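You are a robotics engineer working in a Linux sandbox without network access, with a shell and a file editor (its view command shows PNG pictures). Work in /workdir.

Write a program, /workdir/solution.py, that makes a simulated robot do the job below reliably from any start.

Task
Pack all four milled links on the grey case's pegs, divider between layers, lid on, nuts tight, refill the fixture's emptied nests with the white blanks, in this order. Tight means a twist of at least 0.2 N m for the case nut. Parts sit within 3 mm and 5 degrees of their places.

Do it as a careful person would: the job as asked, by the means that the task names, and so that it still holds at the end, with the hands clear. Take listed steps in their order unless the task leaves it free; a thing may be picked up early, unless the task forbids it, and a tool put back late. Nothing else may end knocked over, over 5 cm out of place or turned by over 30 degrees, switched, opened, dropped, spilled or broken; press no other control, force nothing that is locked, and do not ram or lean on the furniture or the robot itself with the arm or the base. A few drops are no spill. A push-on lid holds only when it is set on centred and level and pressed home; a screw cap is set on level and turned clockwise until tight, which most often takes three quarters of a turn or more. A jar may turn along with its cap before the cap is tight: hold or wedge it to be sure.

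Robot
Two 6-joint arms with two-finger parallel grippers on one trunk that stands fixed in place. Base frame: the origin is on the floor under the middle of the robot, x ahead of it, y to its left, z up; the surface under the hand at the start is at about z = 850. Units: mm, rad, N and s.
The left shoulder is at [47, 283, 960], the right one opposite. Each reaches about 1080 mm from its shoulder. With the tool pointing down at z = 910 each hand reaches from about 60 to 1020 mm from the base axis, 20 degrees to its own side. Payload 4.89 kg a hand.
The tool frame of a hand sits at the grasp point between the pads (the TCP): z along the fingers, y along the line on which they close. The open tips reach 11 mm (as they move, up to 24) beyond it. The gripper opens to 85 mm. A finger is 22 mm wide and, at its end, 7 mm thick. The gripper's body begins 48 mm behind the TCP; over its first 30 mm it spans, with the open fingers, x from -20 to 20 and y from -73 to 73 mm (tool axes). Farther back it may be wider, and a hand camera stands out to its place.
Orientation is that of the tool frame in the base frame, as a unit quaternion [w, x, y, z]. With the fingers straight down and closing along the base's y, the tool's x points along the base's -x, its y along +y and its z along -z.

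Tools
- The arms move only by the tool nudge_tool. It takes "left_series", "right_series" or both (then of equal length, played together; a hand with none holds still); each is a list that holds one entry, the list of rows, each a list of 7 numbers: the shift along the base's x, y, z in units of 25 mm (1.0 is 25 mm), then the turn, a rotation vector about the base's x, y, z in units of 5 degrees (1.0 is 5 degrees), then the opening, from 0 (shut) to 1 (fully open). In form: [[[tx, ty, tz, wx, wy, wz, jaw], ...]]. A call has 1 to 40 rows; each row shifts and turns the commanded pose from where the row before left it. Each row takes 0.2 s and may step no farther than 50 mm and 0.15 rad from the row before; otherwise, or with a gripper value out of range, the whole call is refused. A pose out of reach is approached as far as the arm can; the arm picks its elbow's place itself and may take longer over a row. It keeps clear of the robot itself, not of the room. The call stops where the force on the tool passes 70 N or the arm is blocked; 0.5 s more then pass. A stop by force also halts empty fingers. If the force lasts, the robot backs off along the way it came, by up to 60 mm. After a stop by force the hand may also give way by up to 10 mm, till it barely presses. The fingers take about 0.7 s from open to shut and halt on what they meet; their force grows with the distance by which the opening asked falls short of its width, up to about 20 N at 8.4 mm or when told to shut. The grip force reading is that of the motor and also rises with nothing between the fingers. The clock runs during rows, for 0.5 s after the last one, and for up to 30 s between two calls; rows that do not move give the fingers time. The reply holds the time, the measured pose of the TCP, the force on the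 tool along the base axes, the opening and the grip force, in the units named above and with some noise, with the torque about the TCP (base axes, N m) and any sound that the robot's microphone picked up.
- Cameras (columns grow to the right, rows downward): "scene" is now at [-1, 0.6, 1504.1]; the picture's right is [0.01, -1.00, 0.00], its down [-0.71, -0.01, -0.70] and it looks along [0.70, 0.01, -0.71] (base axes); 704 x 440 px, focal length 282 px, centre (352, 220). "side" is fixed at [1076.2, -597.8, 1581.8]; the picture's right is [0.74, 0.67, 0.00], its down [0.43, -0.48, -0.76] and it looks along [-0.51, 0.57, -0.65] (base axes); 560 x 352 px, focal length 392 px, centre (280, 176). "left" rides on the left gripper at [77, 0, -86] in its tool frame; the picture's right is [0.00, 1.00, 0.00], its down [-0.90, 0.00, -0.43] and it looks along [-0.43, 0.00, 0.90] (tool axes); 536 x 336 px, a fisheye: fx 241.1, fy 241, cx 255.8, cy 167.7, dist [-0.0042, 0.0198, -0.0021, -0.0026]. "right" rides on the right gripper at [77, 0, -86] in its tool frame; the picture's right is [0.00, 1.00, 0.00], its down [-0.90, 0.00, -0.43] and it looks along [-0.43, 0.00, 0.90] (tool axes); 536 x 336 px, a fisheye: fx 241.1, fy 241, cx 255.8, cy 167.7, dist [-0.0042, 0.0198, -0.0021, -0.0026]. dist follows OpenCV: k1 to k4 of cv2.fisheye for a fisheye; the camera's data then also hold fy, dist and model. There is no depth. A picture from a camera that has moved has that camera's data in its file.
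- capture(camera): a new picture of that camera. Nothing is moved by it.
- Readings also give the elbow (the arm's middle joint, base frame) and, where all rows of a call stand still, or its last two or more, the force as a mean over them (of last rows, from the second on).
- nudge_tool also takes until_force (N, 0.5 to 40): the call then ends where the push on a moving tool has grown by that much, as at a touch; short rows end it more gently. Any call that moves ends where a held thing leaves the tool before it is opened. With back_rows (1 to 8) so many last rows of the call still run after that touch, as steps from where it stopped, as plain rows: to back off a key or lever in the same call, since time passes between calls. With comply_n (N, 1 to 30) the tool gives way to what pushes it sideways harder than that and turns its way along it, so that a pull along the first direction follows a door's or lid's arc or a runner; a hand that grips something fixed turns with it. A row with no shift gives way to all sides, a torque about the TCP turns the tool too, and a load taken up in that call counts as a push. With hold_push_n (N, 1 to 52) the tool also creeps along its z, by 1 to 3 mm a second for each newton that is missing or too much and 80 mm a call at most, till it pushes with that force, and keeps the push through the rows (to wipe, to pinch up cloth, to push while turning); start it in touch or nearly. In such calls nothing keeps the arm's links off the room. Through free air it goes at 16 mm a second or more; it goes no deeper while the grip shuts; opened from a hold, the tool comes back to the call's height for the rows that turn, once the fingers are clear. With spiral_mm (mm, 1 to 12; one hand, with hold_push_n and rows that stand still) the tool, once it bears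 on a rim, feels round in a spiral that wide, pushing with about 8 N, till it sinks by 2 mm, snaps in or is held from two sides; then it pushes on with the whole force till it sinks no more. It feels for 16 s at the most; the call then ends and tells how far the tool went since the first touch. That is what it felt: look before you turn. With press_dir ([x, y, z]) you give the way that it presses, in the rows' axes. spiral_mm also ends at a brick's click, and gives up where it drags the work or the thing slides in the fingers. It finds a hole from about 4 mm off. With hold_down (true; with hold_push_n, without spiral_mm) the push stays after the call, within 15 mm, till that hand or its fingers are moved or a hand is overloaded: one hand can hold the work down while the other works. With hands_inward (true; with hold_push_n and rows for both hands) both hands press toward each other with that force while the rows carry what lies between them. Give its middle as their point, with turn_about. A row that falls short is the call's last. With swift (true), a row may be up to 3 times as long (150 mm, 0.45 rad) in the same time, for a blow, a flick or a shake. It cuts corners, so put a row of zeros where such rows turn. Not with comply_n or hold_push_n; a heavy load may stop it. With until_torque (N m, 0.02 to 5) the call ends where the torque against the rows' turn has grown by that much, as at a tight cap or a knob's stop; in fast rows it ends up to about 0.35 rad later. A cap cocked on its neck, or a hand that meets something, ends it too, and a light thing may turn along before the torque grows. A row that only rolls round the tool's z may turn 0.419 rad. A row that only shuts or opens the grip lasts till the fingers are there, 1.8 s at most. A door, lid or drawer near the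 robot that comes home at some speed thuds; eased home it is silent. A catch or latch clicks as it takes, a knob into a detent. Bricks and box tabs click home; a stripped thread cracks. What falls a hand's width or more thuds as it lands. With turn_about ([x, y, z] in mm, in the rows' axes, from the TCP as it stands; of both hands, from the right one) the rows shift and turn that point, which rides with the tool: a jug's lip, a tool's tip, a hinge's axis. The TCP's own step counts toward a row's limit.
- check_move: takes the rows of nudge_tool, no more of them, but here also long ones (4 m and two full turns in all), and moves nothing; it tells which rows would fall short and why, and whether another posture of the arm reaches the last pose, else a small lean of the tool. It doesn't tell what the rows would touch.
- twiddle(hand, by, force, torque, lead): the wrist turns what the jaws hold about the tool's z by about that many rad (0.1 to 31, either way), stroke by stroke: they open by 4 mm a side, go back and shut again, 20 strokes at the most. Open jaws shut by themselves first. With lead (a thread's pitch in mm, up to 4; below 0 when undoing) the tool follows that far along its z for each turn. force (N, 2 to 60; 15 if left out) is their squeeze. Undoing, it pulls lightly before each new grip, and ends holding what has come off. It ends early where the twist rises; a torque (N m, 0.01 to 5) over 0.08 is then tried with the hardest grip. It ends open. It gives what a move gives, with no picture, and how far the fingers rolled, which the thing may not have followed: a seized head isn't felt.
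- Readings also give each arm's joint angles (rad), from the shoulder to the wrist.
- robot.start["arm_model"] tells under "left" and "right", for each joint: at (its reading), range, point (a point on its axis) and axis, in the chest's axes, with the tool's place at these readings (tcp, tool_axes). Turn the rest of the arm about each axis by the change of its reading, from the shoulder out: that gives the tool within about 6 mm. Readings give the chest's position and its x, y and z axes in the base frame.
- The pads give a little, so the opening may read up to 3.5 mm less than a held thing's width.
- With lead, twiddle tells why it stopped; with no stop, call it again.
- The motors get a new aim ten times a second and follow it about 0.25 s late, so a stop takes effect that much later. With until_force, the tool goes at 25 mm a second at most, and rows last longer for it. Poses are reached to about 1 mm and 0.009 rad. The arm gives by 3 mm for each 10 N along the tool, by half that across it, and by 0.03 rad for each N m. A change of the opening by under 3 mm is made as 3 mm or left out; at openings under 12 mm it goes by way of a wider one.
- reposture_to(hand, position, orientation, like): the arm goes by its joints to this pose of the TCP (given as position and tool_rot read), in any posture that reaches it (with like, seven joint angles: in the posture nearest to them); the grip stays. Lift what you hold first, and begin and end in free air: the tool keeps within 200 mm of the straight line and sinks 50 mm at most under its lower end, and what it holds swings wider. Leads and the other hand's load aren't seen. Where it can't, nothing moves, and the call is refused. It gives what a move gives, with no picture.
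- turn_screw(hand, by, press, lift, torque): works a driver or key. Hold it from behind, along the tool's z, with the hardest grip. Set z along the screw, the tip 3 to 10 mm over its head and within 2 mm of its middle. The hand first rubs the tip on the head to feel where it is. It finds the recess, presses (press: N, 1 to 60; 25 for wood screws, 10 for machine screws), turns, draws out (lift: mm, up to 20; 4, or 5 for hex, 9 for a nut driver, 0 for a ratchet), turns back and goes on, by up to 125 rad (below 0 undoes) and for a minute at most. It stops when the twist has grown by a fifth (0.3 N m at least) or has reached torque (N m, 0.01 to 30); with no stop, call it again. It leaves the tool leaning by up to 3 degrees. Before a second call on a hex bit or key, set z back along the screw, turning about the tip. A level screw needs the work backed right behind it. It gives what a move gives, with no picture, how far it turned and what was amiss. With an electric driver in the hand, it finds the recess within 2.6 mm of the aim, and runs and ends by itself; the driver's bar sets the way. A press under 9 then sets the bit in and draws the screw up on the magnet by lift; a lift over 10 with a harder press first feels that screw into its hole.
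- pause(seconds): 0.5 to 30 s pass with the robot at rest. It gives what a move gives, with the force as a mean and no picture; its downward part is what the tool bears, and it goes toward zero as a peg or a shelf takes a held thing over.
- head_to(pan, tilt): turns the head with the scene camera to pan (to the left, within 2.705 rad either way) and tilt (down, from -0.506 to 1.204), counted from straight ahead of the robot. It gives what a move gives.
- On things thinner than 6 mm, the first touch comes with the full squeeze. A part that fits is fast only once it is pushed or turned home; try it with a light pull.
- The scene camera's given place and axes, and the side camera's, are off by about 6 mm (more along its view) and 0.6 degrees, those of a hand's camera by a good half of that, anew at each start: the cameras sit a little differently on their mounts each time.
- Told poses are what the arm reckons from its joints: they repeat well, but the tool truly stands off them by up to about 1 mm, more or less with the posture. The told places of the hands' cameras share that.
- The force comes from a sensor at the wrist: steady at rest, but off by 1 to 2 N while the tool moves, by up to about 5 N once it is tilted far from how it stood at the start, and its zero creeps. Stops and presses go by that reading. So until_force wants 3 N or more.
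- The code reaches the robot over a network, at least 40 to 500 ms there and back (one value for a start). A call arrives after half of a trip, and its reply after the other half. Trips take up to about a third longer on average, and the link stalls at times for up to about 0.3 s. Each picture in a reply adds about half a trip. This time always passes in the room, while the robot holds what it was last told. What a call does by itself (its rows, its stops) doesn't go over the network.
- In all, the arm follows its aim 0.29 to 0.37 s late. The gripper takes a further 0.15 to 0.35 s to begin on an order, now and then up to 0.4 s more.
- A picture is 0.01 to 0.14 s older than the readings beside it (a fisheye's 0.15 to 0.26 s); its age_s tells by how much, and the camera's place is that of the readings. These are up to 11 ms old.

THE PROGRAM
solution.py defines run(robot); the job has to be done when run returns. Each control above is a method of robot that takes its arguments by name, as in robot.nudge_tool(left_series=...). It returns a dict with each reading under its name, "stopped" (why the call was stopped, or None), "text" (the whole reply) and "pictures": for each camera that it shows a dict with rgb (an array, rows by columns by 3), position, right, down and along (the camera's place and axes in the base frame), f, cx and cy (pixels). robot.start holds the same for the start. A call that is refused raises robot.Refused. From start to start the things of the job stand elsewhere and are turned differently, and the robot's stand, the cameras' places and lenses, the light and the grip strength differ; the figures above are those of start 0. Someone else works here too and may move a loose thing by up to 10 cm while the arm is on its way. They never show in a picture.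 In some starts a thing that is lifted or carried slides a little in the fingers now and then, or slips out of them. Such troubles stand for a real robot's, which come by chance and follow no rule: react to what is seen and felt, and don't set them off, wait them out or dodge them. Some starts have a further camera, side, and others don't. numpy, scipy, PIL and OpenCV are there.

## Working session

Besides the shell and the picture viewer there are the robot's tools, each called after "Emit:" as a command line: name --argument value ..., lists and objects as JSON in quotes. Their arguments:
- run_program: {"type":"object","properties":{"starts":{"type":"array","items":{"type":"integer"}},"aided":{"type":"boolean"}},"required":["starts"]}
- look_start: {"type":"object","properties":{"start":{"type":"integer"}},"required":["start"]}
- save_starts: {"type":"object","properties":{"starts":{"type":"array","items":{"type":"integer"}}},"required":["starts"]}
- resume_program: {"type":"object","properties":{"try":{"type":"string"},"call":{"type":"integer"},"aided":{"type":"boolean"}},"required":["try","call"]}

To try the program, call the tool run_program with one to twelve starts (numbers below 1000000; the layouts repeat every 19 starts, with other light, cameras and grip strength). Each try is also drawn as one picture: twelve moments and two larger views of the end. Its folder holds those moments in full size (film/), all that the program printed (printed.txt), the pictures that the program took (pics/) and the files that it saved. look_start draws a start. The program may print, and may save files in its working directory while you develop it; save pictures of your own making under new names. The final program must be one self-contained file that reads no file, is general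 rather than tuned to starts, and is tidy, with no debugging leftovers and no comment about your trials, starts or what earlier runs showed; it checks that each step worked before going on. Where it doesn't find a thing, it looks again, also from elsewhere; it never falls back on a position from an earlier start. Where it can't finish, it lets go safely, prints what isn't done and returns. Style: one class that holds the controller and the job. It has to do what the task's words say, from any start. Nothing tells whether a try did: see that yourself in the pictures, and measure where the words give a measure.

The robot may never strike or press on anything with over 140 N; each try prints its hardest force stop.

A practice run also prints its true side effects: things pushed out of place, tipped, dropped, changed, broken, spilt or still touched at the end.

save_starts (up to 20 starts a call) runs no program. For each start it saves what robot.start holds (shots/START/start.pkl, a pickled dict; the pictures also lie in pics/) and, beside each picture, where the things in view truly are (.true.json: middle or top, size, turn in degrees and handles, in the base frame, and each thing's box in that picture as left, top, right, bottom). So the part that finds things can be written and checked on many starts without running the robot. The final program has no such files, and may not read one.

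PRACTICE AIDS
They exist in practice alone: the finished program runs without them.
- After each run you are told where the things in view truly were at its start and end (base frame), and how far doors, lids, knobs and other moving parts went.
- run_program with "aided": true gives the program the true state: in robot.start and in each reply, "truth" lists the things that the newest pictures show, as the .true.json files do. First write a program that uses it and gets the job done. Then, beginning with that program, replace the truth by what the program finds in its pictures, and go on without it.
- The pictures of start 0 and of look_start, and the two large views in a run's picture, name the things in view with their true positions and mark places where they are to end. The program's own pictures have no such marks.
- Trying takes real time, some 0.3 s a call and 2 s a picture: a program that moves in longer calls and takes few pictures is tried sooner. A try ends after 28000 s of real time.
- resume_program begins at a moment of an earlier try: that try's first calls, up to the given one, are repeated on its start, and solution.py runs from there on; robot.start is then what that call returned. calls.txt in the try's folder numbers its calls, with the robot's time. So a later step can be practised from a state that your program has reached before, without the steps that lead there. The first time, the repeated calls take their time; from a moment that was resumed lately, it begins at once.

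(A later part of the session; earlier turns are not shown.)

Emit:
run_program --starts '[0,2,3,4,6,8,11,13,15,17]' --aided true

```text
start 0: the program crashed; ended at 196 s after 104 calls; force stops 0; side effects: none; picture: runs/023_start0/film.png
truly, at the start (base frame, mm): milled link middle [806.0, 101.0, 935.0], turned 0.0 degrees; milled link middle [806.0, 457.0, 935.0], turned 0.0 degrees; milled link middle [638.0, -350.0, 862.0], turned -2.0 degrees; milled link middle [706.0, -350.0, 862.0], turned 3.0 degrees; case divider middle [504.0, 128.0, 860.0], turned 97.0 degrees; case lid middle [446.0, -186.0, 861.0], turned -90.0 degrees; case nut middle [454.0, -60.0, 858.0], turned -12.0 degrees; case nut middle [521.0, 12.0, 858.0], turned -14.0 degrees; white blank middle [523.0, 254.0, 858.0], turned -67.0 degrees; white blank middle [458.0, 345.0, 858.0], turned 66.0 degrees; aluminium blank middle [638.0, -180.0, 862.0], turned 2.0 degrees; link case middle [655.0, -25.0, 879.0], turned 0.0 degrees; four-nest fixture middle [816.0, 285.0, 922.0], turned 0.0 degrees; aluminium blank middle [706.0, -177.0, 862.0], turned -3.0 degrees; tray for blanks middle [745.0, -180.0, 861.0], turned 0.0 degrees
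truly, at the end (base frame, mm): milled link middle [684.0, -25.0, 862.0], turned 180.0 degrees; milled link middle [806.0, 457.0, 935.0], turned 0.0 degrees; milled link middle [638.0, -350.0, 862.0], turned -2.0 degrees; milled link middle [706.0, -350.0, 862.0], turned 3.0 degrees; case divider middle [504.0, 128.0, 860.0], turned 97.0 degrees; case lid middle [446.0, -186.0, 861.0], turned -90.0 degrees; case nut middle [454.0, -60.0, 858.0], turned -12.0 degrees; case nut middle [521.0, 12.0, 858.0], turned -14.0 degrees; white blank middle [523.0, 254.0, 858.0], turned -67.0 degrees; white blank middle [458.0, 345.0, 858.0], turned 66.0 degrees; link case middle [655.0, -25.0, 879.0], turned 0.0 degrees; aluminium blank middle [706.0, -177.0, 862.0], turned -3.0 degrees; aluminium blank middle [638.0, -180.0, 862.0], turned 2.0 degrees; tray for blanks middle [745.0, -180.0, 861.0], turned 0.0 degrees; aluminium blank middle [774.0, -180.0, 862.0], turned 1.0 degrees; near left ball plunger middle [808.0, 155.0, 935.0], slid to -0.0 (shut 0.0, open 2.0)
truly, parts that move: vise screw turns from 0 (shut) to 1080 (open) degrees: 0 at the start, 0 to 0 on the way, 0 at the end; sliding jaw slides from -1 (shut) to 12 (open) mm: 0.1 at the start, 0.1 to 0.1 on the way, 0.1 at the end; spindle guard turns from 0 (shut) to 100 (open) degrees: 0 at the start, 0 to 0 on the way, 0 at the end; near left ball plunger slides from 0 (shut) to 2 (open) mm: -0 at the start, -0 to -0 on the way, -0 at the end
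Setback: the link slipped out of the fingers.
OK right nest
Traceback (most recent call last):
  File "solution.py", line 1503, in run
    R.P.work()
    ~~~~~~~~^^
  File "solution.py", line 1514, in work
    dump(self, 9 - k)
    ~~~~^^^^^^^^^^^^^
  File "solution.py", line 1476, in dump
    import pickle; pickle.dump(dict({k: v for k, v in vars(P).items() if k not in ("robot", "readings", "overviews", "first_views")}, placed=[(p.kind, p.seat()) for p in P.placed], firsts=[(v.shot, v.centre) for v in P.first_views], disturbed=P.first_views[0].disturbed, call=P.robot.n), open(f"state{11 - left}.pkl", "wb"))  #DBG
                   ~~~~~~~~~~~^^^^^^^^^^^^^^^^^^^^^^^^^^^^^^^^^^^^^^^^^^^^^^^^^^^^^^^^^^^^^^^^^^^^^^^^^^^^^^^^^^^^^^^^^^^^^^^^^^^^^^^^^^^^^^^^^^^^^^^^^^^^^^^^^^^^^^^^^^^^^^^^^^^^^^^^^^^^^^^^^^^^^^^^^^^^^^^^^^^^^^^^^^^^^^^^^^^^^^^^^^^^^^^^^^^^^^^^^^^^^^^^^^^^^^^^^^^^^^^^^^^^^^^^^^^^^^^^^^^^^^^^^^^^^^^^^^^^^^^^^^^^^^^^^^^^^^
AttributeError: Can't get local object 'work.<locals>.<lambda>'

start 2: the program crashed; ended at 200 s after 102 calls; force stops 0; side effects: none; picture: runs/023_start2/film.png
truly, at the start (base frame, mm): milled link middle [806.0, 101.0, 935.0], turned 0.0 degrees; milled link middle [806.0, 457.0, 935.0], turned 0.0 degrees; milled link middle [638.0, -350.0, 862.0], turned -2.0 degrees; milled link middle [706.0, -350.0, 862.0], turned 3.0 degrees; case divider middle [484.0, 129.0, 860.0], turned 105.0 degrees; case lid middle [506.0, -249.0, 861.0], turned 85.0 degrees; case nut middle [519.0, -84.0, 858.0], turned -20.0 degrees; case nut middle [492.0, 2.0, 858.0], turned 28.0 degrees; white blank middle [493.0, 259.0, 858.0], turned 103.0 degrees; white blank middle [467.0, 324.0, 858.0], turned 96.0 degrees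; aluminium blank middle [638.0, -180.0, 862.0], turned 2.0 degrees; link case middle [655.0, -25.0, 879.0], turned 0.0 degrees; aluminium blank middle [706.0, -177.0, 862.0], turned -3.0 degrees; spindle guard middle [706.0, 648.0, 1343.0], turned to 0.0 degrees (shut 0.0, open 100.0)
truly, at the end (base frame, mm): milled link middle [684.0, -25.0, 862.0], turned 0.0 degrees; milled link middle [806.0, 457.0, 935.0], turned 0.0 degrees; milled link middle [638.0, -350.0, 862.0], turned -2.0 degrees; milled link middle [706.0, -350.0, 862.0], turned 3.0 degrees; case divider middle [484.0, 129.0, 860.0], turned 105.0 degrees; case lid middle [506.0, -249.0, 861.0], turned 85.0 degrees; case nut middle [519.0, -84.0, 858.0], turned -20.0 degrees; case nut middle [492.0, 2.0, 858.0], turned 28.0 degrees; white blank middle [493.0, 259.0, 858.0], turned 103.0 degrees; white blank middle [467.0, 324.0, 858.0], turned 96.0 degrees; link case middle [655.0, -25.0, 879.0], turned 0.0 degrees; aluminium blank middle [706.0, -177.0, 862.0], turned -3.0 degrees; aluminium blank middle [638.0, -180.0, 862.0], turned 2.0 degrees; tray for blanks middle [745.0, -180.0, 861.0], turned 0.0 degrees; aluminium blank middle [774.0, -180.0, 862.0], turned 1.0 degrees; near left ball plunger middle [808.0, 155.0, 935.0], slid to -0.0 (shut 0.0, open 2.0)
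truly, parts that move: spindle guard turns from 0 (shut) to 100 (open) degrees: 0 at the start, 0 to 0 on the way, 0 at the end; vise screw turns from 0 (shut) to 1080 (open) degrees: 0 at the start, 0 to 0 on the way, 0 at the end; sliding jaw slides from -1 (shut) to 12 (open) mm: 0.1 at the start, 0.1 to 0.1 on the way, 0.1 at the end; near left ball plunger slides from 0 (shut) to 2 (open) mm: -0 at the start, -0 to -0 on the way, -0 at the end
Setback: the link slipped out of the fingers.
OK right nest
Traceback (most recent call last):
  File "solution.py", line 1503, in run
    R.P.work()
    ~~~~~~~~^^
  File "solution.py", line 1514, in work
    dump(self, 9 - k)
    ~~~~^^^^^^^^^^^^^
  File "solution.py", line 1476, in dump
    import pickle; pickle.dump(dict({k: v for k, v in vars(P).items() if k not in ("robot", "readings", "overviews", "first_views")}, placed=[(p.kind, p.seat()) for p in P.placed], firsts=[(v.shot, v.centre) for v in P.first_views], disturbed=P.first_views[0].disturbed, call=P.robot.n), open(f"state{11 - left}.pkl", "wb"))  #DBG
                   ~~~~~~~~~~~^^^^^^^^^^^^^^^^^^^^^^^^^^^^^^^^^^^^^^^^^^^^^^^^^^^^^^^^^^^^^^^^^^^^^^^^^^^^^^^^^^^^^^^^^^^^^^^^^^^^^^^^^^^^^^^^^^^^^^^^^^^^^^^^^^^^^^^^^^^^^^^^^^^^^^^^^^^^^^^^^^^^^^^^^^^^^^^^^^^^^^^^^^^^^^^^^^^^^^^^^^^^^^^^^^^^^^^^^^^^^^^^^^^^^^^^^^^^^^^^^^^^^^^^^^^^^^^^^^^^^^^^^^^^^^^^^^^^^^^^^^^^^^^^^^^^^^
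AttributeError: Can't get local object 'work.<locals>.<lambda>'

start 3: the program crashed; ended at 336 s after 151 calls; force stops 0; side effects: none; picture: runs/023_start3/film.png
truly, at the start (base frame, mm): milled link middle [906.0, 1.0, 935.0], turned 0.0 degrees; milled link middle [906.0, 357.0, 935.0], turned 0.0 degrees; milled link middle [738.0, -450.0, 862.0], turned -2.0 degrees; milled link middle [806.0, -450.0, 862.0], turned 3.0 degrees; case divider middle [598.0, 36.0, 860.0], turned 101.0 degrees; case lid middle [593.0, -322.0, 861.0], turned 78.0 degrees; case nut middle [545.0, -111.0, 858.0], turned 10.0 degrees; case nut middle [592.0, -122.0, 858.0], turned -14.0 degrees; white blank middle [566.0, 149.0, 858.0], turned 88.0 degrees; white blank middle [584.0, 236.0, 858.0], turned 86.0 degrees; aluminium blank middle [738.0, -280.0, 862.0], turned 2.0 degrees; link case middle [755.0, -125.0, 879.0], turned 0.0 degrees; aluminium blank middle [806.0, -277.0, 862.0], turned -3.0 degrees; spindle guard middle [806.0, 548.0, 1343.0], turned to 0.0 degrees (shut 0.0, open 100.0); tray for blanks middle [845.0, -280.0, 861.0], turned 0.0 degrees
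truly, at the end (base frame, mm): milled link middle [784.0, -125.0, 862.0], turned 0.0 degrees; milled link middle [906.0, 357.0, 935.0], turned 0.0 degrees; milled link middle [738.0, -450.0, 862.0], turned -2.0 degrees; milled link middle [806.0, -450.0, 862.0], turned 3.0 degrees; case divider middle [589.0, 42.0, 860.0], turned 102.0 degrees; case lid middle [593.0, -322.0, 861.0], turned 78.0 degrees; case nut middle [545.0, -111.0, 858.0], turned 10.0 degrees; case nut middle [592.0, -122.0, 858.0], turned -14.0 degrees; white blank middle [566.0, 149.0, 858.0], turned 88.0 degrees; white blank middle [584.0, 236.0, 858.0], turned 86.0 degrees; link case middle [755.0, -125.0, 879.0], turned 0.0 degrees; aluminium blank middle [806.0, -277.0, 862.0], turned -3.0 degrees; aluminium blank middle [738.0, -280.0, 862.0], turned 2.0 degrees; tray for blanks middle [845.0, -280.0, 861.0], turned 0.0 degrees; aluminium blank middle [874.0, -280.0, 862.0], turned 1.0 degrees; near left ball plunger middle [908.0, 55.0, 935.0], slid to -0.0 (shut 0.0, open 2.0)
truly, parts that move: spindle guard turns from 0 (shut) to 100 (open) degrees: 0 at the start, 0 to 0 on the way, 0 at the end; sliding jaw slides from -1 (shut) to 12 (open) mm: 0.1 at the start, 0.1 to 0.1 on the way, 0.1 at the end; near left ball plunger slides from 0 (shut) to 2 (open) mm: -0 at the start, -0 to -0 on the way, -0 at the end
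Setback: the link slipped out of the fingers.
Setback: the link slipped out of the fingers.
OK right nest
Traceback (most recent call last):
  File "solution.py", line 1503, in run
    R.P.work()
    ~~~~~~~~^^
  File "solution.py", line 1514, in work
    dump(self, 9 - k)
    ~~~~^^^^^^^^^^^^^
  File "solution.py", line 1476, in dump
    import pickle; pickle.dump(dict({k: v for k, v in vars(P).items() if k not in ("robot", "readings", "overviews", "first_views")}, placed=[(p.kind, p.seat()) for p in P.placed], firsts=[(v.shot, v.centre) for v in P.first_views], disturbed=P.first_views[0].disturbed, call=P.robot.n), open(f"state{11 - left}.pkl", "wb"))  #DBG
                   ~~~~~~~~~~~^^^^^^^^^^^^^^^^^^^^^^^^^^^^^^^^^^^^^^^^^^^^^^^^^^^^^^^^^^^^^^^^^^^^^^^^^^^^^^^^^^^^^^^^^^^^^^^^^^^^^^^^^^^^^^^^^^^^^^^^^^^^^^^^^^^^^^^^^^^^^^^^^^^^^^^^^^^^^^^^^^^^^^^^^^^^^^^^^^^^^^^^^^^^^^^^^^^^^^^^^^^^^^^^^^^^^^^^^^^^^^^^^^^^^^^^^^^^^^^^^^^^^^^^^^^^^^^^^^^^^^^^^^^^^^^^^^^^^^^^^^^^^^^^^^^^^^
AttributeError: Can't get local object 'work.<locals>.<lambda>'

start 4: the program crashed; ended at 206 s after 98 calls; force stops 0; side effects: none; picture: runs/023_start4/film.png
truly, at the start (base frame, mm): milled link middle [856.0, 101.0, 935.0], turned 0.0 degrees; milled link middle [856.0, 457.0, 935.0], turned 0.0 degrees; milled link middle [688.0, -350.0, 862.0], turned -2.0 degrees; milled link middle [756.0, -350.0, 862.0], turned 3.0 degrees; case divider middle [564.0, 135.0, 860.0], turned 106.0 degrees; case lid middle [483.0, -186.0, 861.0], turned 100.0 degrees; case nut middle [506.0, 18.0, 858.0], turned -30.0 degrees; case nut middle [572.0, 3.0, 858.0], turned -16.0 degrees; white blank middle [553.0, 268.0, 858.0], turned 86.0 degrees; white blank middle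 [563.0, 330.0, 858.0], turned 96.0 degrees; aluminium blank middle [688.0, -180.0, 862.0], turned 2.0 degrees; link case middle [705.0, -25.0, 879.0], turned 0.0 degrees; aluminium blank middle [756.0, -177.0, 862.0], turned -3.0 degrees; tray for blanks middle [795.0, -180.0, 861.0], turned 0.0 degrees; aluminium blank middle [824.0, -180.0, 862.0], turned 1.0 degrees; spindle guard middle [756.0, 648.0, 1343.0], turned to 0.0 degrees (shut 0.0, open 100.0)
truly, at the end (base frame, mm): milled link middle [734.0, -25.0, 862.0], turned 180.0 degrees; milled link middle [856.0, 457.0, 935.0], turned 0.0 degrees; milled link middle [688.0, -350.0, 862.0], turned -2.0 degrees; milled link middle [756.0, -350.0, 862.0], turned 3.0 degrees; case divider middle [564.0, 135.0, 860.0], turned 106.0 degrees; case lid middle [483.0, -186.0, 861.0], turned 100.0 degrees; case nut middle [506.0, 18.0, 858.0], turned -30.0 degrees; case nut middle [572.0, 3.0, 858.0], turned -16.0 degrees; white blank middle [553.0, 268.0, 858.0], turned 86.0 degrees; white blank middle [563.0, 330.0, 858.0], turned 96.0 degrees; link case middle [705.0, -25.0, 879.0], turned 0.0 degrees; aluminium blank middle [756.0, -177.0, 862.0], turned -3.0 degrees; aluminium blank middle [688.0, -180.0, 862.0], turned 2.0 degrees; tray for blanks middle [795.0, -180.0, 861.0], turned 0.0 degrees; aluminium blank middle [824.0, -180.0, 862.0], turned 1.0 degrees; aluminium blank middle [915.0, 101.0, 935.0], turned 0.0 degrees
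truly, parts that move: spindle guard turns from 0 (shut) to 100 (open) degrees: 0 at the start, 0 to 0 on the way, 0 at the end; vise screw turns from 0 (shut) to 1080 (open) degrees: 0 at the start, 0 to 0 on the way, 0 at the end; sliding jaw slides from -1 (shut) to 12 (open) mm: 0.1 at the start, 0.1 to 0.1 on the way, 0.1 at the end; near left ball plunger slides from 0 (shut) to 2 (open) mm: -0 at the start, -0 to -0 on the way, -0 at the end
Setback: the link slipped out of the fingers.
OK right nest
Traceback (most recent call last):
  File "solution.py", line 1503, in run
    R.P.work()
    ~~~~~~~~^^
  File "solution.py", line 1514, in work
    dump(self, 9 - k)
    ~~~~^^^^^^^^^^^^^
  File "solution.py", line 1476, in dump
    import pickle; pickle.dump(dict({k: v for k, v in vars(P).items() if k not in ("robot", "readings", "overviews", "first_views")}, placed=[(p.kind, p.seat()) for p in P.placed], firsts=[(v.shot, v.centre) for v in P.first_views], disturbed=P.first_views[0].disturbed, call=P.robot.n), open(f"state{11 - left}.pkl", "wb"))  #DBG
                   ~~~~~~~~~~~^^^^^^^^^^^^^^^^^^^^^^^^^^^^^^^^^^^^^^^^^^^^^^^^^^^^^^^^^^^^^^^^^^^^^^^^^^^^^^^^^^^^^^^^^^^^^^^^^^^^^^^^^^^^^^^^^^^^^^^^^^^^^^^^^^^^^^^^^^^^^^^^^^^^^^^^^^^^^^^^^^^^^^^^^^^^^^^^^^^^^^^^^^^^^^^^^^^^^^^^^^^^^^^^^^^^^^^^^^^^^^^^^^^^^^^^^^^^^^^^^^^^^^^^^^^^^^^^^^^^^^^^^^^^^^^^^^^^^^^^^^^^^^^^^^^^^^
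AttributeError: Can't get local object 'work.<locals>.<lambda>'

start 6: the program crashed; ended at 295 s after 143 calls; force stops 0; side effects: none; picture: runs/023_start6/film.png
truly, at the start (base frame, mm): milled link middle [906.0, 151.0, 935.0], turned 0.0 degrees; milled link middle [906.0, 507.0, 935.0], turned 0.0 degrees; milled link middle [738.0, -300.0, 862.0], turned -2.0 degrees; milled link middle [806.0, -300.0, 862.0], turned 3.0 degrees; case divider middle [622.0, 182.0, 860.0], turned 90.0 degrees; case lid middle [613.0, -175.0, 861.0], turned 91.0 degrees; case nut middle [586.0, -34.0, 858.0], turned -4.0 degrees; case nut middle [608.0, 27.0, 858.0], turned -46.0 degrees; white blank middle [606.0, 302.0, 858.0], turned 106.0 degrees; white blank middle [598.0, 378.0, 858.0], turned 92.0 degrees; spindle guard middle [806.0, 698.0, 1343.0], turned to 0.0 degrees (shut 0.0, open 100.0); aluminium blank middle [738.0, -130.0, 862.0], turned 2.0 degrees; four-nest fixture middle [916.0, 335.0, 922.0], turned 0.0 degrees; link case middle [755.0, 25.0, 879.0], turned 0.0 degrees; aluminium blank middle [965.0, 507.0, 935.0], turned 0.0 degrees
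truly, at the end (base frame, mm): milled link middle [784.0, 25.0, 862.0], turned 0.0 degrees; milled link middle [906.0, 507.0, 935.0], turned 0.0 degrees; milled link middle [738.0, -300.0, 862.0], turned -2.0 degrees; milled link middle [806.0, -300.0, 862.0], turned 3.0 degrees; case divider middle [622.0, 182.0, 860.0], turned 90.0 degrees; case lid middle [613.0, -175.0, 861.0], turned 91.0 degrees; case nut middle [586.0, -34.0, 858.0], turned -4.0 degrees; case nut middle [608.0, 27.0, 858.0], turned -46.0 degrees; white blank middle [606.0, 302.0, 858.0], turned 106.0 degrees; white blank middle [598.0, 378.0, 858.0], turned 92.0 degrees; link case middle [755.0, 25.0, 879.0], turned 0.0 degrees; aluminium blank middle [806.0, -127.0, 862.0], turned -3.0 degrees; aluminium blank middle [738.0, -130.0, 862.0], turned 2.0 degrees; tray for blanks middle [845.0, -130.0, 861.0], turned 0.0 degrees; aluminium blank middle [874.0, -130.0, 862.0], turned 1.0 degrees; aluminium blank middle [965.0, 151.0, 935.0], turned 0.0 degrees
truly, parts that move: spindle guard turns from 0 (shut) to 100 (open) degrees: 0 at the start, 0 to 0 on the way, 0 at the end; vise screw turns from 0 (shut) to 1080 (open) degrees: 0 at the start, 0 to 0 on the way, 0 at the end; sliding jaw slides from -1 (shut) to 12 (open) mm: 0.1 at the start, 0.1 to 0.1 on the way, 0.1 at the end; near left ball plunger slides from 0 (shut) to 2 (open) mm: -0 at the start, -0 to -0 on the way, -0 at the end
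Setback: the link slipped out of the fingers.
Setback: the fingers did not get hold of the link.
Setback: the link slipped out of the fingers.
OK right nest
Traceback (most recent call last):
  File "solution.py", line 1503, in run
    R.P.work()
    ~~~~~~~~^^
  File "solution.py", line 1514, in work
    dump(self, 9 - k)
    ~~~~^^^^^^^^^^^^^
  File "solution.py", line 1476, in dump
    import pickle; pickle.dump(dict({k: v for k, v in vars(P).items() if k not in ("robot", "readings", "overviews", "first_views")}, placed=[(p.kind, p.seat()) for p in P.placed], firsts=[(v.shot, v.centre) for v in P.first_views], disturbed=P.first_views[0].disturbed, call=P.robot.n), open(f"state{11 - left}.pkl", "wb"))  #DBG
                   ~~~~~~~~~~~^^^^^^^^^^^^^^^^^^^^^^^^^^^^^^^^^^^^^^^^^^^^^^^^^^^^^^^^^^^^^^^^^^^^^^^^^^^^^^^^^^^^^^^^^^^^^^^^^^^^^^^^^^^^^^^^^^^^^^^^^^^^^^^^^^^^^^^^^^^^^^^^^^^^^^^^^^^^^^^^^^^^^^^^^^^^^^^^^^^^^^^^^^^^^^^^^^^^^^^^^^^^^^^^^^^^^^^^^^^^^^^^^^^^^^^^^^^^^^^^^^^^^^^^^^^^^^^^^^^^^^^^^^^^^^^^^^^^^^^^^^^^^^^^^^^^^^
AttributeError: Can't get local object 'work.<locals>.<lambda>'

start 8: the program crashed; ended at 1549 s after 471 calls; force stops 0; side effects: none; picture: runs/023_start8/film.png
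truly, at the start (base frame, mm): milled link middle [856.0, 1.0, 935.0], turned 0.0 degrees; milled link middle [856.0, 357.0, 935.0], turned 0.0 degrees; milled link middle [688.0, -450.0, 862.0], turned -2.0 degrees; milled link middle [756.0, -450.0, 862.0], turned 3.0 degrees; case divider middle [532.0, 20.0, 860.0], turned 93.0 degrees; case lid middle [534.0, -307.0, 861.0], turned 88.0 degrees; case nut middle [493.0, -145.0, 858.0], turned 17.0 degrees; case nut middle [574.0, -95.0, 858.0], turned -7.0 degrees; white blank middle [573.0, 138.0, 858.0], turned 81.0 degrees; white blank middle [510.0, 217.0, 858.0], turned 65.0 degrees
truly, at the end (base frame, mm): milled link middle [809.0, -45.0, 858.0], turned 6.0 degrees; milled link middle [856.0, 357.0, 935.0], turned 0.0 degrees; milled link middle [688.0, -450.0, 862.0], turned -2.0 degrees; milled link middle [756.0, -450.0, 862.0], turned 3.0 degrees; case divider middle [532.0, 20.0, 860.0], turned 93.0 degrees; case lid middle [534.0, -307.0, 861.0], turned 88.0 degrees; case nut middle [493.0, -145.0, 858.0], turned 17.0 degrees; case nut middle [574.0, -95.0, 858.0], turned -7.0 degrees; white blank middle [573.0, 138.0, 858.0], turned 81.0 degrees; white blank middle [510.0, 217.0, 858.0], turned 65.0 degrees; near left ball plunger middle [858.0, 55.0, 935.0], slid to -0.0 (shut 0.0, open 2.0); aluminium blank middle [915.0, 1.0, 935.0], turned 0.0 degrees; four-nest fixture middle [866.0, 185.0, 922.0], turned 0.0 degrees; sliding jaw middle [1015.0, 157.0, 914.0], slid to 0.1 (shut -1.0, open 12.0); link case middle [703.0, -126.0, 879.0], turned 0.0 degrees; aluminium blank middle [824.0, -280.0, 862.0], turned 1.0 degrees
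truly, parts that move: sliding jaw slides from -1 (shut) to 12 (open) mm: 0.1 at the start, 0.1 to 0.1 on the way, 0.1 at the end; spindle guard turns from 0 (shut) to 100 (open) degrees: 0 at the start, 0 to 0 on the way, 0 at the end; near left ball plunger slides from 0 (shut) to 2 (open) mm: -0 at the start, -0 to -0 on the way, -0 at the end; near right ball plunger slides from 0 (shut) to 2 (open) mm: 0.1 at the start, 0.1 to 0.1 on the way, 0.1 at the end; vise screw turns from 0 (shut) to 1080 (open) degrees: 0 at the start, 0 to 0 on the way, 0 at the end
Setback: the link slipped out of the fingers.
Setback: the fingers did not get hold of the link.
Setback: the lost link was not found.
Setback: the fingers did not get hold of the link.
Setback: the fingers did not get hold of the link.
Setback: the lost link was not found.
Setback: the fingers did not get hold of the link.
FAILED right nest
Traceback (most recent call last):
  File "solution.py", line 1503, in run
    R.P.work()
    ~~~~~~~~^^
  File "solution.py", line 1514, in work
    dump(self, 9 - k)
    ~~~~^^^^^^^^^^^^^
  File "solution.py", line 1476, in dump
    import pickle; pickle.dump(dict({k: v for k, v in vars(P).items() if k not in ("robot", "readings", "overviews", "first_views")}, placed=[(p.kind, p.seat()) for p in P.placed], firsts=[(v.shot, v.centre) for v in P.first_views], disturbed=P.first_views[0].disturbed, call=P.robot.n), open(f"state{11 - left}.pkl", "wb"))  #DBG
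                   ~~~~~~~~~~~^^^^^^^^^^^^^^^^^^^^^^^^^^^^^^^^^^^^^^^^^^^^^^^^^^^^^^^^^^^^^^^^^^^^^^^^^^^^^^^^^^^^^^^^^^^^^^^^^^^^^^^^^^^^^^^^^^^^^^^^^^^^^^^^^^^^^^^^^^^^^^^^^^^^^^^^^^^^^^^^^^^^^^^^^^^^^^^^^^^^^^^^^^^^^^^^^^^^^^^^^^^^^^^^^^^^^^^^^^^^^^^^^^^^^^^^^^^^^^^^^^^^^^^^^^^^^^^^^^^^^^^^^^^^^^^^^^^^^^^^^^^^^^^^^^^^^^
AttributeError: Can't get local object 'work.<locals>.<lambda>'

start 11: the program crashed; ended at 184 s after 101 calls; force stops 0; side effects: none; picture: runs/023_start11/film.png
truly, at the start (base frame, mm): milled link middle [806.0, 101.0, 935.0], turned 0.0 degrees; milled link middle [806.0, 457.0, 935.0], turned 0.0 degrees; milled link middle [638.0, -350.0, 862.0], turned -2.0 degrees; milled link middle [706.0, -350.0, 862.0], turned 3.0 degrees; case divider middle [521.0, 119.0, 860.0], turned 94.0 degrees; case lid middle [495.0, -225.0, 861.0], turned 91.0 degrees; case nut middle [478.0, -48.0, 858.0], turned -30.0 degrees; case nut middle [457.0, 20.0, 858.0], turned -3.0 degrees; white blank middle [487.0, 249.0, 858.0], turned 85.0 degrees; white blank middle [465.0, 360.0, 858.0], turned -55.0 degrees; spindle guard middle [706.0, 648.0, 1343.0], turned to 0.0 degrees (shut 0.0, open 100.0); aluminium blank middle [865.0, 457.0, 935.0], turned 0.0 degrees; four-nest fixture middle [816.0, 285.0, 922.0], turned 0.0 degrees; link case middle [655.0, -25.0, 879.0], turned 0.0 degrees
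truly, at the end (base frame, mm): milled link middle [684.0, -25.0, 862.0], turned 0.0 degrees; milled link middle [806.0, 457.0, 935.0], turned 0.0 degrees; milled link middle [638.0, -350.0, 862.0], turned -2.0 degrees; milled link middle [706.0, -350.0, 862.0], turned 3.0 degrees; case divider middle [521.0, 119.0, 860.0], turned 94.0 degrees; case lid middle [495.0, -225.0, 861.0], turned 91.0 degrees; case nut middle [478.0, -48.0, 858.0], turned -30.0 degrees; case nut middle [457.0, 20.0, 858.0], turned -3.0 degrees; white blank middle [487.0, 249.0, 858.0], turned 85.0 degrees; white blank middle [465.0, 360.0, 858.0], turned -55.0 degrees; link case middle [655.0, -25.0, 879.0], turned 0.0 degrees; aluminium blank middle [706.0, -177.0, 862.0], turned -3.0 degrees; aluminium blank middle [638.0, -180.0, 862.0], turned 2.0 degrees; tray for blanks middle [745.0, -180.0, 861.0], turned 0.0 degrees; aluminium blank middle [774.0, -180.0, 862.0], turned 1.0 degrees; near left ball plunger middle [808.0, 155.0, 935.0], slid to -0.0 (shut 0.0, open 2.0)
truly, parts that move: spindle guard turns from 0 (shut) to 100 (open) degrees: 0 at the start, 0 to 0 on the way, 0 at the end; vise screw turns from 0 (shut) to 1080 (open) degrees: 0 at the start, 0 to 0 on the way, 0 at the end; sliding jaw slides from -1 (shut) to 12 (open) mm: 0.1 at the start, 0.1 to 0.1 on the way, 0.1 at the end; near left ball plunger slides from 0 (shut) to 2 (open) mm: -0 at the start, -0 to -0 on the way, -0 at the end
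Setback: the link slipped out of the fingers.
OK right nest
Traceback (most recent call last):
  File "solution.py", line 1503, in run
    R.P.work()
    ~~~~~~~~^^
  File "solution.py", line 1514, in work
    dump(self, 9 - k)
    ~~~~^^^^^^^^^^^^^
  File "solution.py", line 1476, in dump
    import pickle; pickle.dump(dict({k: v for k, v in vars(P).items() if k not in ("robot", "readings", "overviews", "first_views")}, placed=[(p.kind, p.seat()) for p in P.placed], firsts=[(v.shot, v.centre) for v in P.first_views], disturbed=P.first_views[0].disturbed, call=P.robot.n), open(f"state{11 - left}.pkl", "wb"))  #DBG
                   ~~~~~~~~~~~^^^^^^^^^^^^^^^^^^^^^^^^^^^^^^^^^^^^^^^^^^^^^^^^^^^^^^^^^^^^^^^^^^^^^^^^^^^^^^^^^^^^^^^^^^^^^^^^^^^^^^^^^^^^^^^^^^^^^^^^^^^^^^^^^^^^^^^^^^^^^^^^^^^^^^^^^^^^^^^^^^^^^^^^^^^^^^^^^^^^^^^^^^^^^^^^^^^^^^^^^^^^^^^^^^^^^^^^^^^^^^^^^^^^^^^^^^^^^^^^^^^^^^^^^^^^^^^^^^^^^^^^^^^^^^^^^^^^^^^^^^^^^^^^^^^^^^
AttributeError: Can't get local object 'work.<locals>.<lambda>'

start 13: the program crashed; ended at 216 s after 101 calls; force stops 0; side effects: none; picture: runs/023_start13/film.png
truly, at the start (base frame, mm): milled link middle [806.0, -49.0, 935.0], turned 0.0 degrees; milled link middle [806.0, 307.0, 935.0], turned 0.0 degrees; milled link middle [638.0, -500.0, 862.0], turned -2.0 degrees; milled link middle [706.0, -500.0, 862.0], turned 3.0 degrees; case divider middle [501.0, -24.0, 860.0], turned 84.0 degrees; case lid middle [479.0, -355.0, 861.0], turned 126.0 degrees; case nut middle [493.0, -190.0, 858.0], turned -23.0 degrees; case nut middle [517.0, -140.0, 858.0], turned -18.0 degrees; white blank middle [492.0, 98.0, 858.0], turned 106.0 degrees; white blank middle [493.0, 221.0, 858.0], turned 99.0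 degrees; aluminium blank middle [638.0, -330.0, 862.0], turned 2.0 degrees; link case middle [655.0, -175.0, 879.0], turned 0.0 degrees; aluminium blank middle [706.0, -327.0, 862.0], turned -3.0 degrees; four-nest fixture middle [816.0, 135.0, 922.0], turned 0.0 degrees; tray for blanks middle [745.0, -330.0, 861.0], turned 0.0 degrees; aluminium blank middle [774.0, -330.0, 862.0], turned 1.0 degrees
truly, at the end (base frame, mm): milled link middle [684.0, -174.0, 862.0], turned 0.0 degrees; milled link middle [806.0, 307.0, 935.0], turned 0.0 degrees; milled link middle [638.0, -500.0, 862.0], turned -2.0 degrees; milled link middle [706.0, -500.0, 862.0], turned 3.0 degrees; case divider middle [501.0, -24.0, 860.0], turned 84.0 degrees; case lid middle [479.0, -355.0, 861.0], turned 126.0 degrees; case nut middle [493.0, -190.0, 858.0], turned -23.0 degrees; case nut middle [517.0, -140.0, 858.0], turned -18.0 degrees; white blank middle [492.0, 98.0, 858.0], turned 106.0 degrees; white blank middle [493.0, 221.0, 858.0], turned 99.0 degrees; link case middle [655.0, -175.0, 879.0], turned 0.0 degrees; aluminium blank middle [706.0, -327.0, 862.0], turned -3.0 degrees; aluminium blank middle [638.0, -330.0, 862.0], turned 2.0 degrees; tray for blanks middle [745.0, -330.0, 861.0], turned 0.0 degrees; aluminium blank middle [774.0, -330.0, 862.0], turned 1.0 degrees; near left ball plunger middle [808.0, 5.0, 935.0], slid to -0.0 (shut 0.0, open 2.0)
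truly, parts that move: sliding jaw slides from -1 (shut) to 12 (open) mm: 0.1 at the start, 0.1 to 0.1 on the way, 0.1 at the end; near left ball plunger slides from 0 (shut) to 2 (open) mm: -0 at the start, -0 to -0 on the way, -0 at the end
Setback: the link slipped out of the fingers.
OK right nest
Traceback (most recent call last):
  File "solution.py", line 1503, in run
    R.P.work()
    ~~~~~~~~^^
  File "solution.py", line 1514, in work
    dump(self, 9 - k)
    ~~~~^^^^^^^^^^^^^
  File "solution.py", line 1476, in dump
    import pickle; pickle.dump(dict({k: v for k, v in vars(P).items() if k not in ("robot", "readings", "overviews", "first_views")}, placed=[(p.kind, p.seat()) for p in P.placed], firsts=[(v.shot, v.centre) for v in P.first_views], disturbed=P.first_views[0].disturbed, call=P.robot.n), open(f"state{11 - left}.pkl", "wb"))  #DBG
                   ~~~~~~~~~~~^^^^^^^^^^^^^^^^^^^^^^^^^^^^^^^^^^^^^^^^^^^^^^^^^^^^^^^^^^^^^^^^^^^^^^^^^^^^^^^^^^^^^^^^^^^^^^^^^^^^^^^^^^^^^^^^^^^^^^^^^^^^^^^^^^^^^^^^^^^^^^^^^^^^^^^^^^^^^^^^^^^^^^^^^^^^^^^^^^^^^^^^^^^^^^^^^^^^^^^^^^^^^^^^^^^^^^^^^^^^^^^^^^^^^^^^^^^^^^^^^^^^^^^^^^^^^^^^^^^^^^^^^^^^^^^^^^^^^^^^^^^^^^^^^^^^^^
AttributeError: Can't get local object 'work.<locals>.<lambda>'

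start 15: the program crashed; ended at 214 s after 102 calls; force stops 0; side effects: none; picture: runs/023_start15/film.png
truly, at the start (base frame, mm): milled link middle [856.0, -49.0, 935.0], turned 0.0 degrees; milled link middle [856.0, 307.0, 935.0], turned 0.0 degrees; milled link middle [688.0, -500.0, 862.0], turned -2.0 degrees; milled link middle [756.0, -500.0, 862.0], turned 3.0 degrees; case divider middle [553.0, -12.0, 860.0], turned 92.0 degrees; case lid middle [437.0, -263.0, 861.0], turned 94.0 degrees; case nut middle [550.0, -198.0, 858.0], turned -6.0 degrees; case nut middle [512.0, -130.0, 858.0], turned -3.0 degrees; white blank middle [560.0, 101.0, 858.0], turned 82.0 degrees; white blank middle [554.0, 214.0, 858.0], turned 161.0 degrees
truly, at the end (base frame, mm): milled link middle [734.0, -175.0, 862.0], turned 0.0 degrees; milled link middle [856.0, 307.0, 935.0], turned 0.0 degrees; milled link middle [688.0, -500.0, 862.0], turned -2.0 degrees; milled link middle [756.0, -500.0, 862.0], turned 3.0 degrees; case divider middle [553.0, -12.0, 860.0], turned 92.0 degrees; case lid middle [437.0, -263.0, 861.0], turned 94.0 degrees; case nut middle [550.0, -198.0, 858.0], turned -6.0 degrees; case nut middle [512.0, -130.0, 858.0], turned -3.0 degrees; white blank middle [560.0, 101.0, 858.0], turned 82.0 degrees; white blank middle [554.0, 214.0, 858.0], turned 161.0 degrees; link case middle [705.0, -175.0, 879.0], turned 0.0 degrees; aluminium blank middle [756.0, -327.0, 862.0], turned -3.0 degrees; aluminium blank middle [688.0, -330.0, 862.0], turned 2.0 degrees; tray for blanks middle [795.0, -330.0, 861.0], turned 0.0 degrees; aluminium blank middle [824.0, -330.0, 862.0], turned 1.0 degrees; near left ball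 plunger middle [858.0, 5.0, 935.0], slid to -0.0 (shut 0.0, open 2.0)
truly, parts that move: sliding jaw slides from -1 (shut) to 12 (open) mm: 0.1 at the start, 0.1 to 0.1 on the way, 0.1 at the end; near left ball plunger slides from 0 (shut) to 2 (open) mm: -0 at the start, -0 to -0 on the way, -0 at the end
Setback: the link slipped out of the fingers.
OK right nest
Traceback (most recent call last):
  File "solution.py", line 1503, in run
    R.P.work()
    ~~~~~~~~^^
  File "solution.py", line 1514, in work
    dump(self, 9 - k)
    ~~~~^^^^^^^^^^^^^
  File "solution.py", line 1476, in dump
    import pickle; pickle.dump(dict({k: v for k, v in vars(P).items() if k not in ("robot", "readings", "overviews", "first_views")}, placed=[(p.kind, p.seat()) for p in P.placed], firsts=[(v.shot, v.centre) for v in P.first_views], disturbed=P.first_views[0].disturbed, call=P.robot.n), open(f"state{11 - left}.pkl", "wb"))  #DBG
                   ~~~~~~~~~~~^^^^^^^^^^^^^^^^^^^^^^^^^^^^^^^^^^^^^^^^^^^^^^^^^^^^^^^^^^^^^^^^^^^^^^^^^^^^^^^^^^^^^^^^^^^^^^^^^^^^^^^^^^^^^^^^^^^^^^^^^^^^^^^^^^^^^^^^^^^^^^^^^^^^^^^^^^^^^^^^^^^^^^^^^^^^^^^^^^^^^^^^^^^^^^^^^^^^^^^^^^^^^^^^^^^^^^^^^^^^^^^^^^^^^^^^^^^^^^^^^^^^^^^^^^^^^^^^^^^^^^^^^^^^^^^^^^^^^^^^^^^^^^^^^^^^^^
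AttributeError: Can't get local object 'work.<locals>.<lambda>'

start 17: the program crashed; ended at 200 s after 102 calls; force stops 0; side effects: none; picture: runs/023_start17/film.png
truly, at the start (base frame, mm): milled link middle [856.0, 1.0, 935.0], turned 0.0 degrees; milled link middle [856.0, 357.0, 935.0], turned 0.0 degrees; milled link middle [688.0, -450.0, 862.0], turned -2.0 degrees; milled link middle [756.0, -450.0, 862.0], turned 3.0 degrees; case divider middle [564.0, 39.0, 860.0], turned 103.0 degrees; case lid middle [533.0, -311.0, 861.0], turned 100.0 degrees; case nut middle [486.0, -127.0, 858.0], turned 11.0 degrees; case nut middle [518.0, -76.0, 858.0], turned 36.0 degrees; white blank middle [513.0, 153.0, 858.0], turned -97.0 degrees; white blank middle [572.0, 247.0, 858.0], turned 85.0 degrees; aluminium blank middle [688.0, -280.0, 862.0], turned 2.0 degrees; four-nest fixture middle [866.0, 185.0, 922.0], turned 0.0 degrees; link case middle [705.0, -125.0, 879.0], turned 0.0 degrees
truly, at the end (base frame, mm): milled link middle [734.0, -125.0, 862.0], turned 0.0 degrees; milled link middle [856.0, 357.0, 935.0], turned 0.0 degrees; milled link middle [688.0, -450.0, 862.0], turned -2.0 degrees; milled link middle [756.0, -450.0, 862.0], turned 3.0 degrees; case divider middle [564.0, 39.0, 860.0], turned 103.0 degrees; case lid middle [533.0, -311.0, 861.0], turned 100.0 degrees; case nut middle [486.0, -127.0, 858.0], turned 11.0 degrees; case nut middle [518.0, -76.0, 858.0], turned 36.0 degrees; white blank middle [513.0, 153.0, 858.0], turned -97.0 degrees; white blank middle [572.0, 247.0, 858.0], turned 85.0 degrees; link case middle [705.0, -125.0, 879.0], turned 0.0 degrees; aluminium blank middle [756.0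, -277.0, 862.0], turned -3.0 degrees; aluminium blank middle [688.0, -280.0, 862.0], turned 2.0 degrees; tray for blanks middle [795.0, -280.0, 861.0], turned 0.0 degrees; aluminium blank middle [824.0, -280.0, 862.0], turned 1.0 degrees; near left ball plunger middle [858.0, 55.0, 935.0], slid to -0.0 (shut 0.0, open 2.0)
truly, parts that move: sliding jaw slides from -1 (shut) to 12 (open) mm: 0.1 at the start, 0.1 to 0.1 on the way, 0.1 at the end; spindle guard turns from 0 (shut) to 100 (open) degrees: 0 at the start, 0 to 0 on the way, 0 at the end; near left ball plunger slides from 0 (shut) to 2 (open) mm: -0 at the start, -0 to -0 on the way, -0 at the end
Setback: the link slipped out of the fingers.
OK right nest
Traceback (most recent call last):
  File "solution.py", line 1503, in run
    R.P.work()
    ~~~~~~~~^^
  File "solution.py", line 1514, in work
    dump(self, 9 - k)
    ~~~~^^^^^^^^^^^^^
  File "solution.py", line 1476, in dump
    import pickle; pickle.dump(dict({k: v for k, v in vars(P).items() if k not in ("robot", "readings", "overviews", "first_views")}, placed=[(p.kind, p.seat()) for p in P.placed], firsts=[(v.shot, v.centre) for v in P.first_views], disturbed=P.first_views[0].disturbed, call=P.robot.n), open(f"state{11 - left}.pkl", "wb"))  #DBG
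                   ~~~~~~~~~~~^^^^^^^^^^^^^^^^^^^^^^^^^^^^^^^^^^^^^^^^^^^^^^^^^^^^^^^^^^^^^^^^^^^^^^^^^^^^^^^^^^^^^^^^^^^^^^^^^^^^^^^^^^^^^^^^^^^^^^^^^^^^^^^^^^^^^^^^^^^^^^^^^^^^^^^^^^^^^^^^^^^^^^^^^^^^^^^^^^^^^^^^^^^^^^^^^^^^^^^^^^^^^^^^^^^^^^^^^^^^^^^^^^^^^^^^^^^^^^^^^^^^^^^^^^^^^^^^^^^^^^^^^^^^^^^^^^^^^^^^^^^^^^^^^^^^^^
AttributeError: Can't get local object 'work.<locals>.<lambda>'
```

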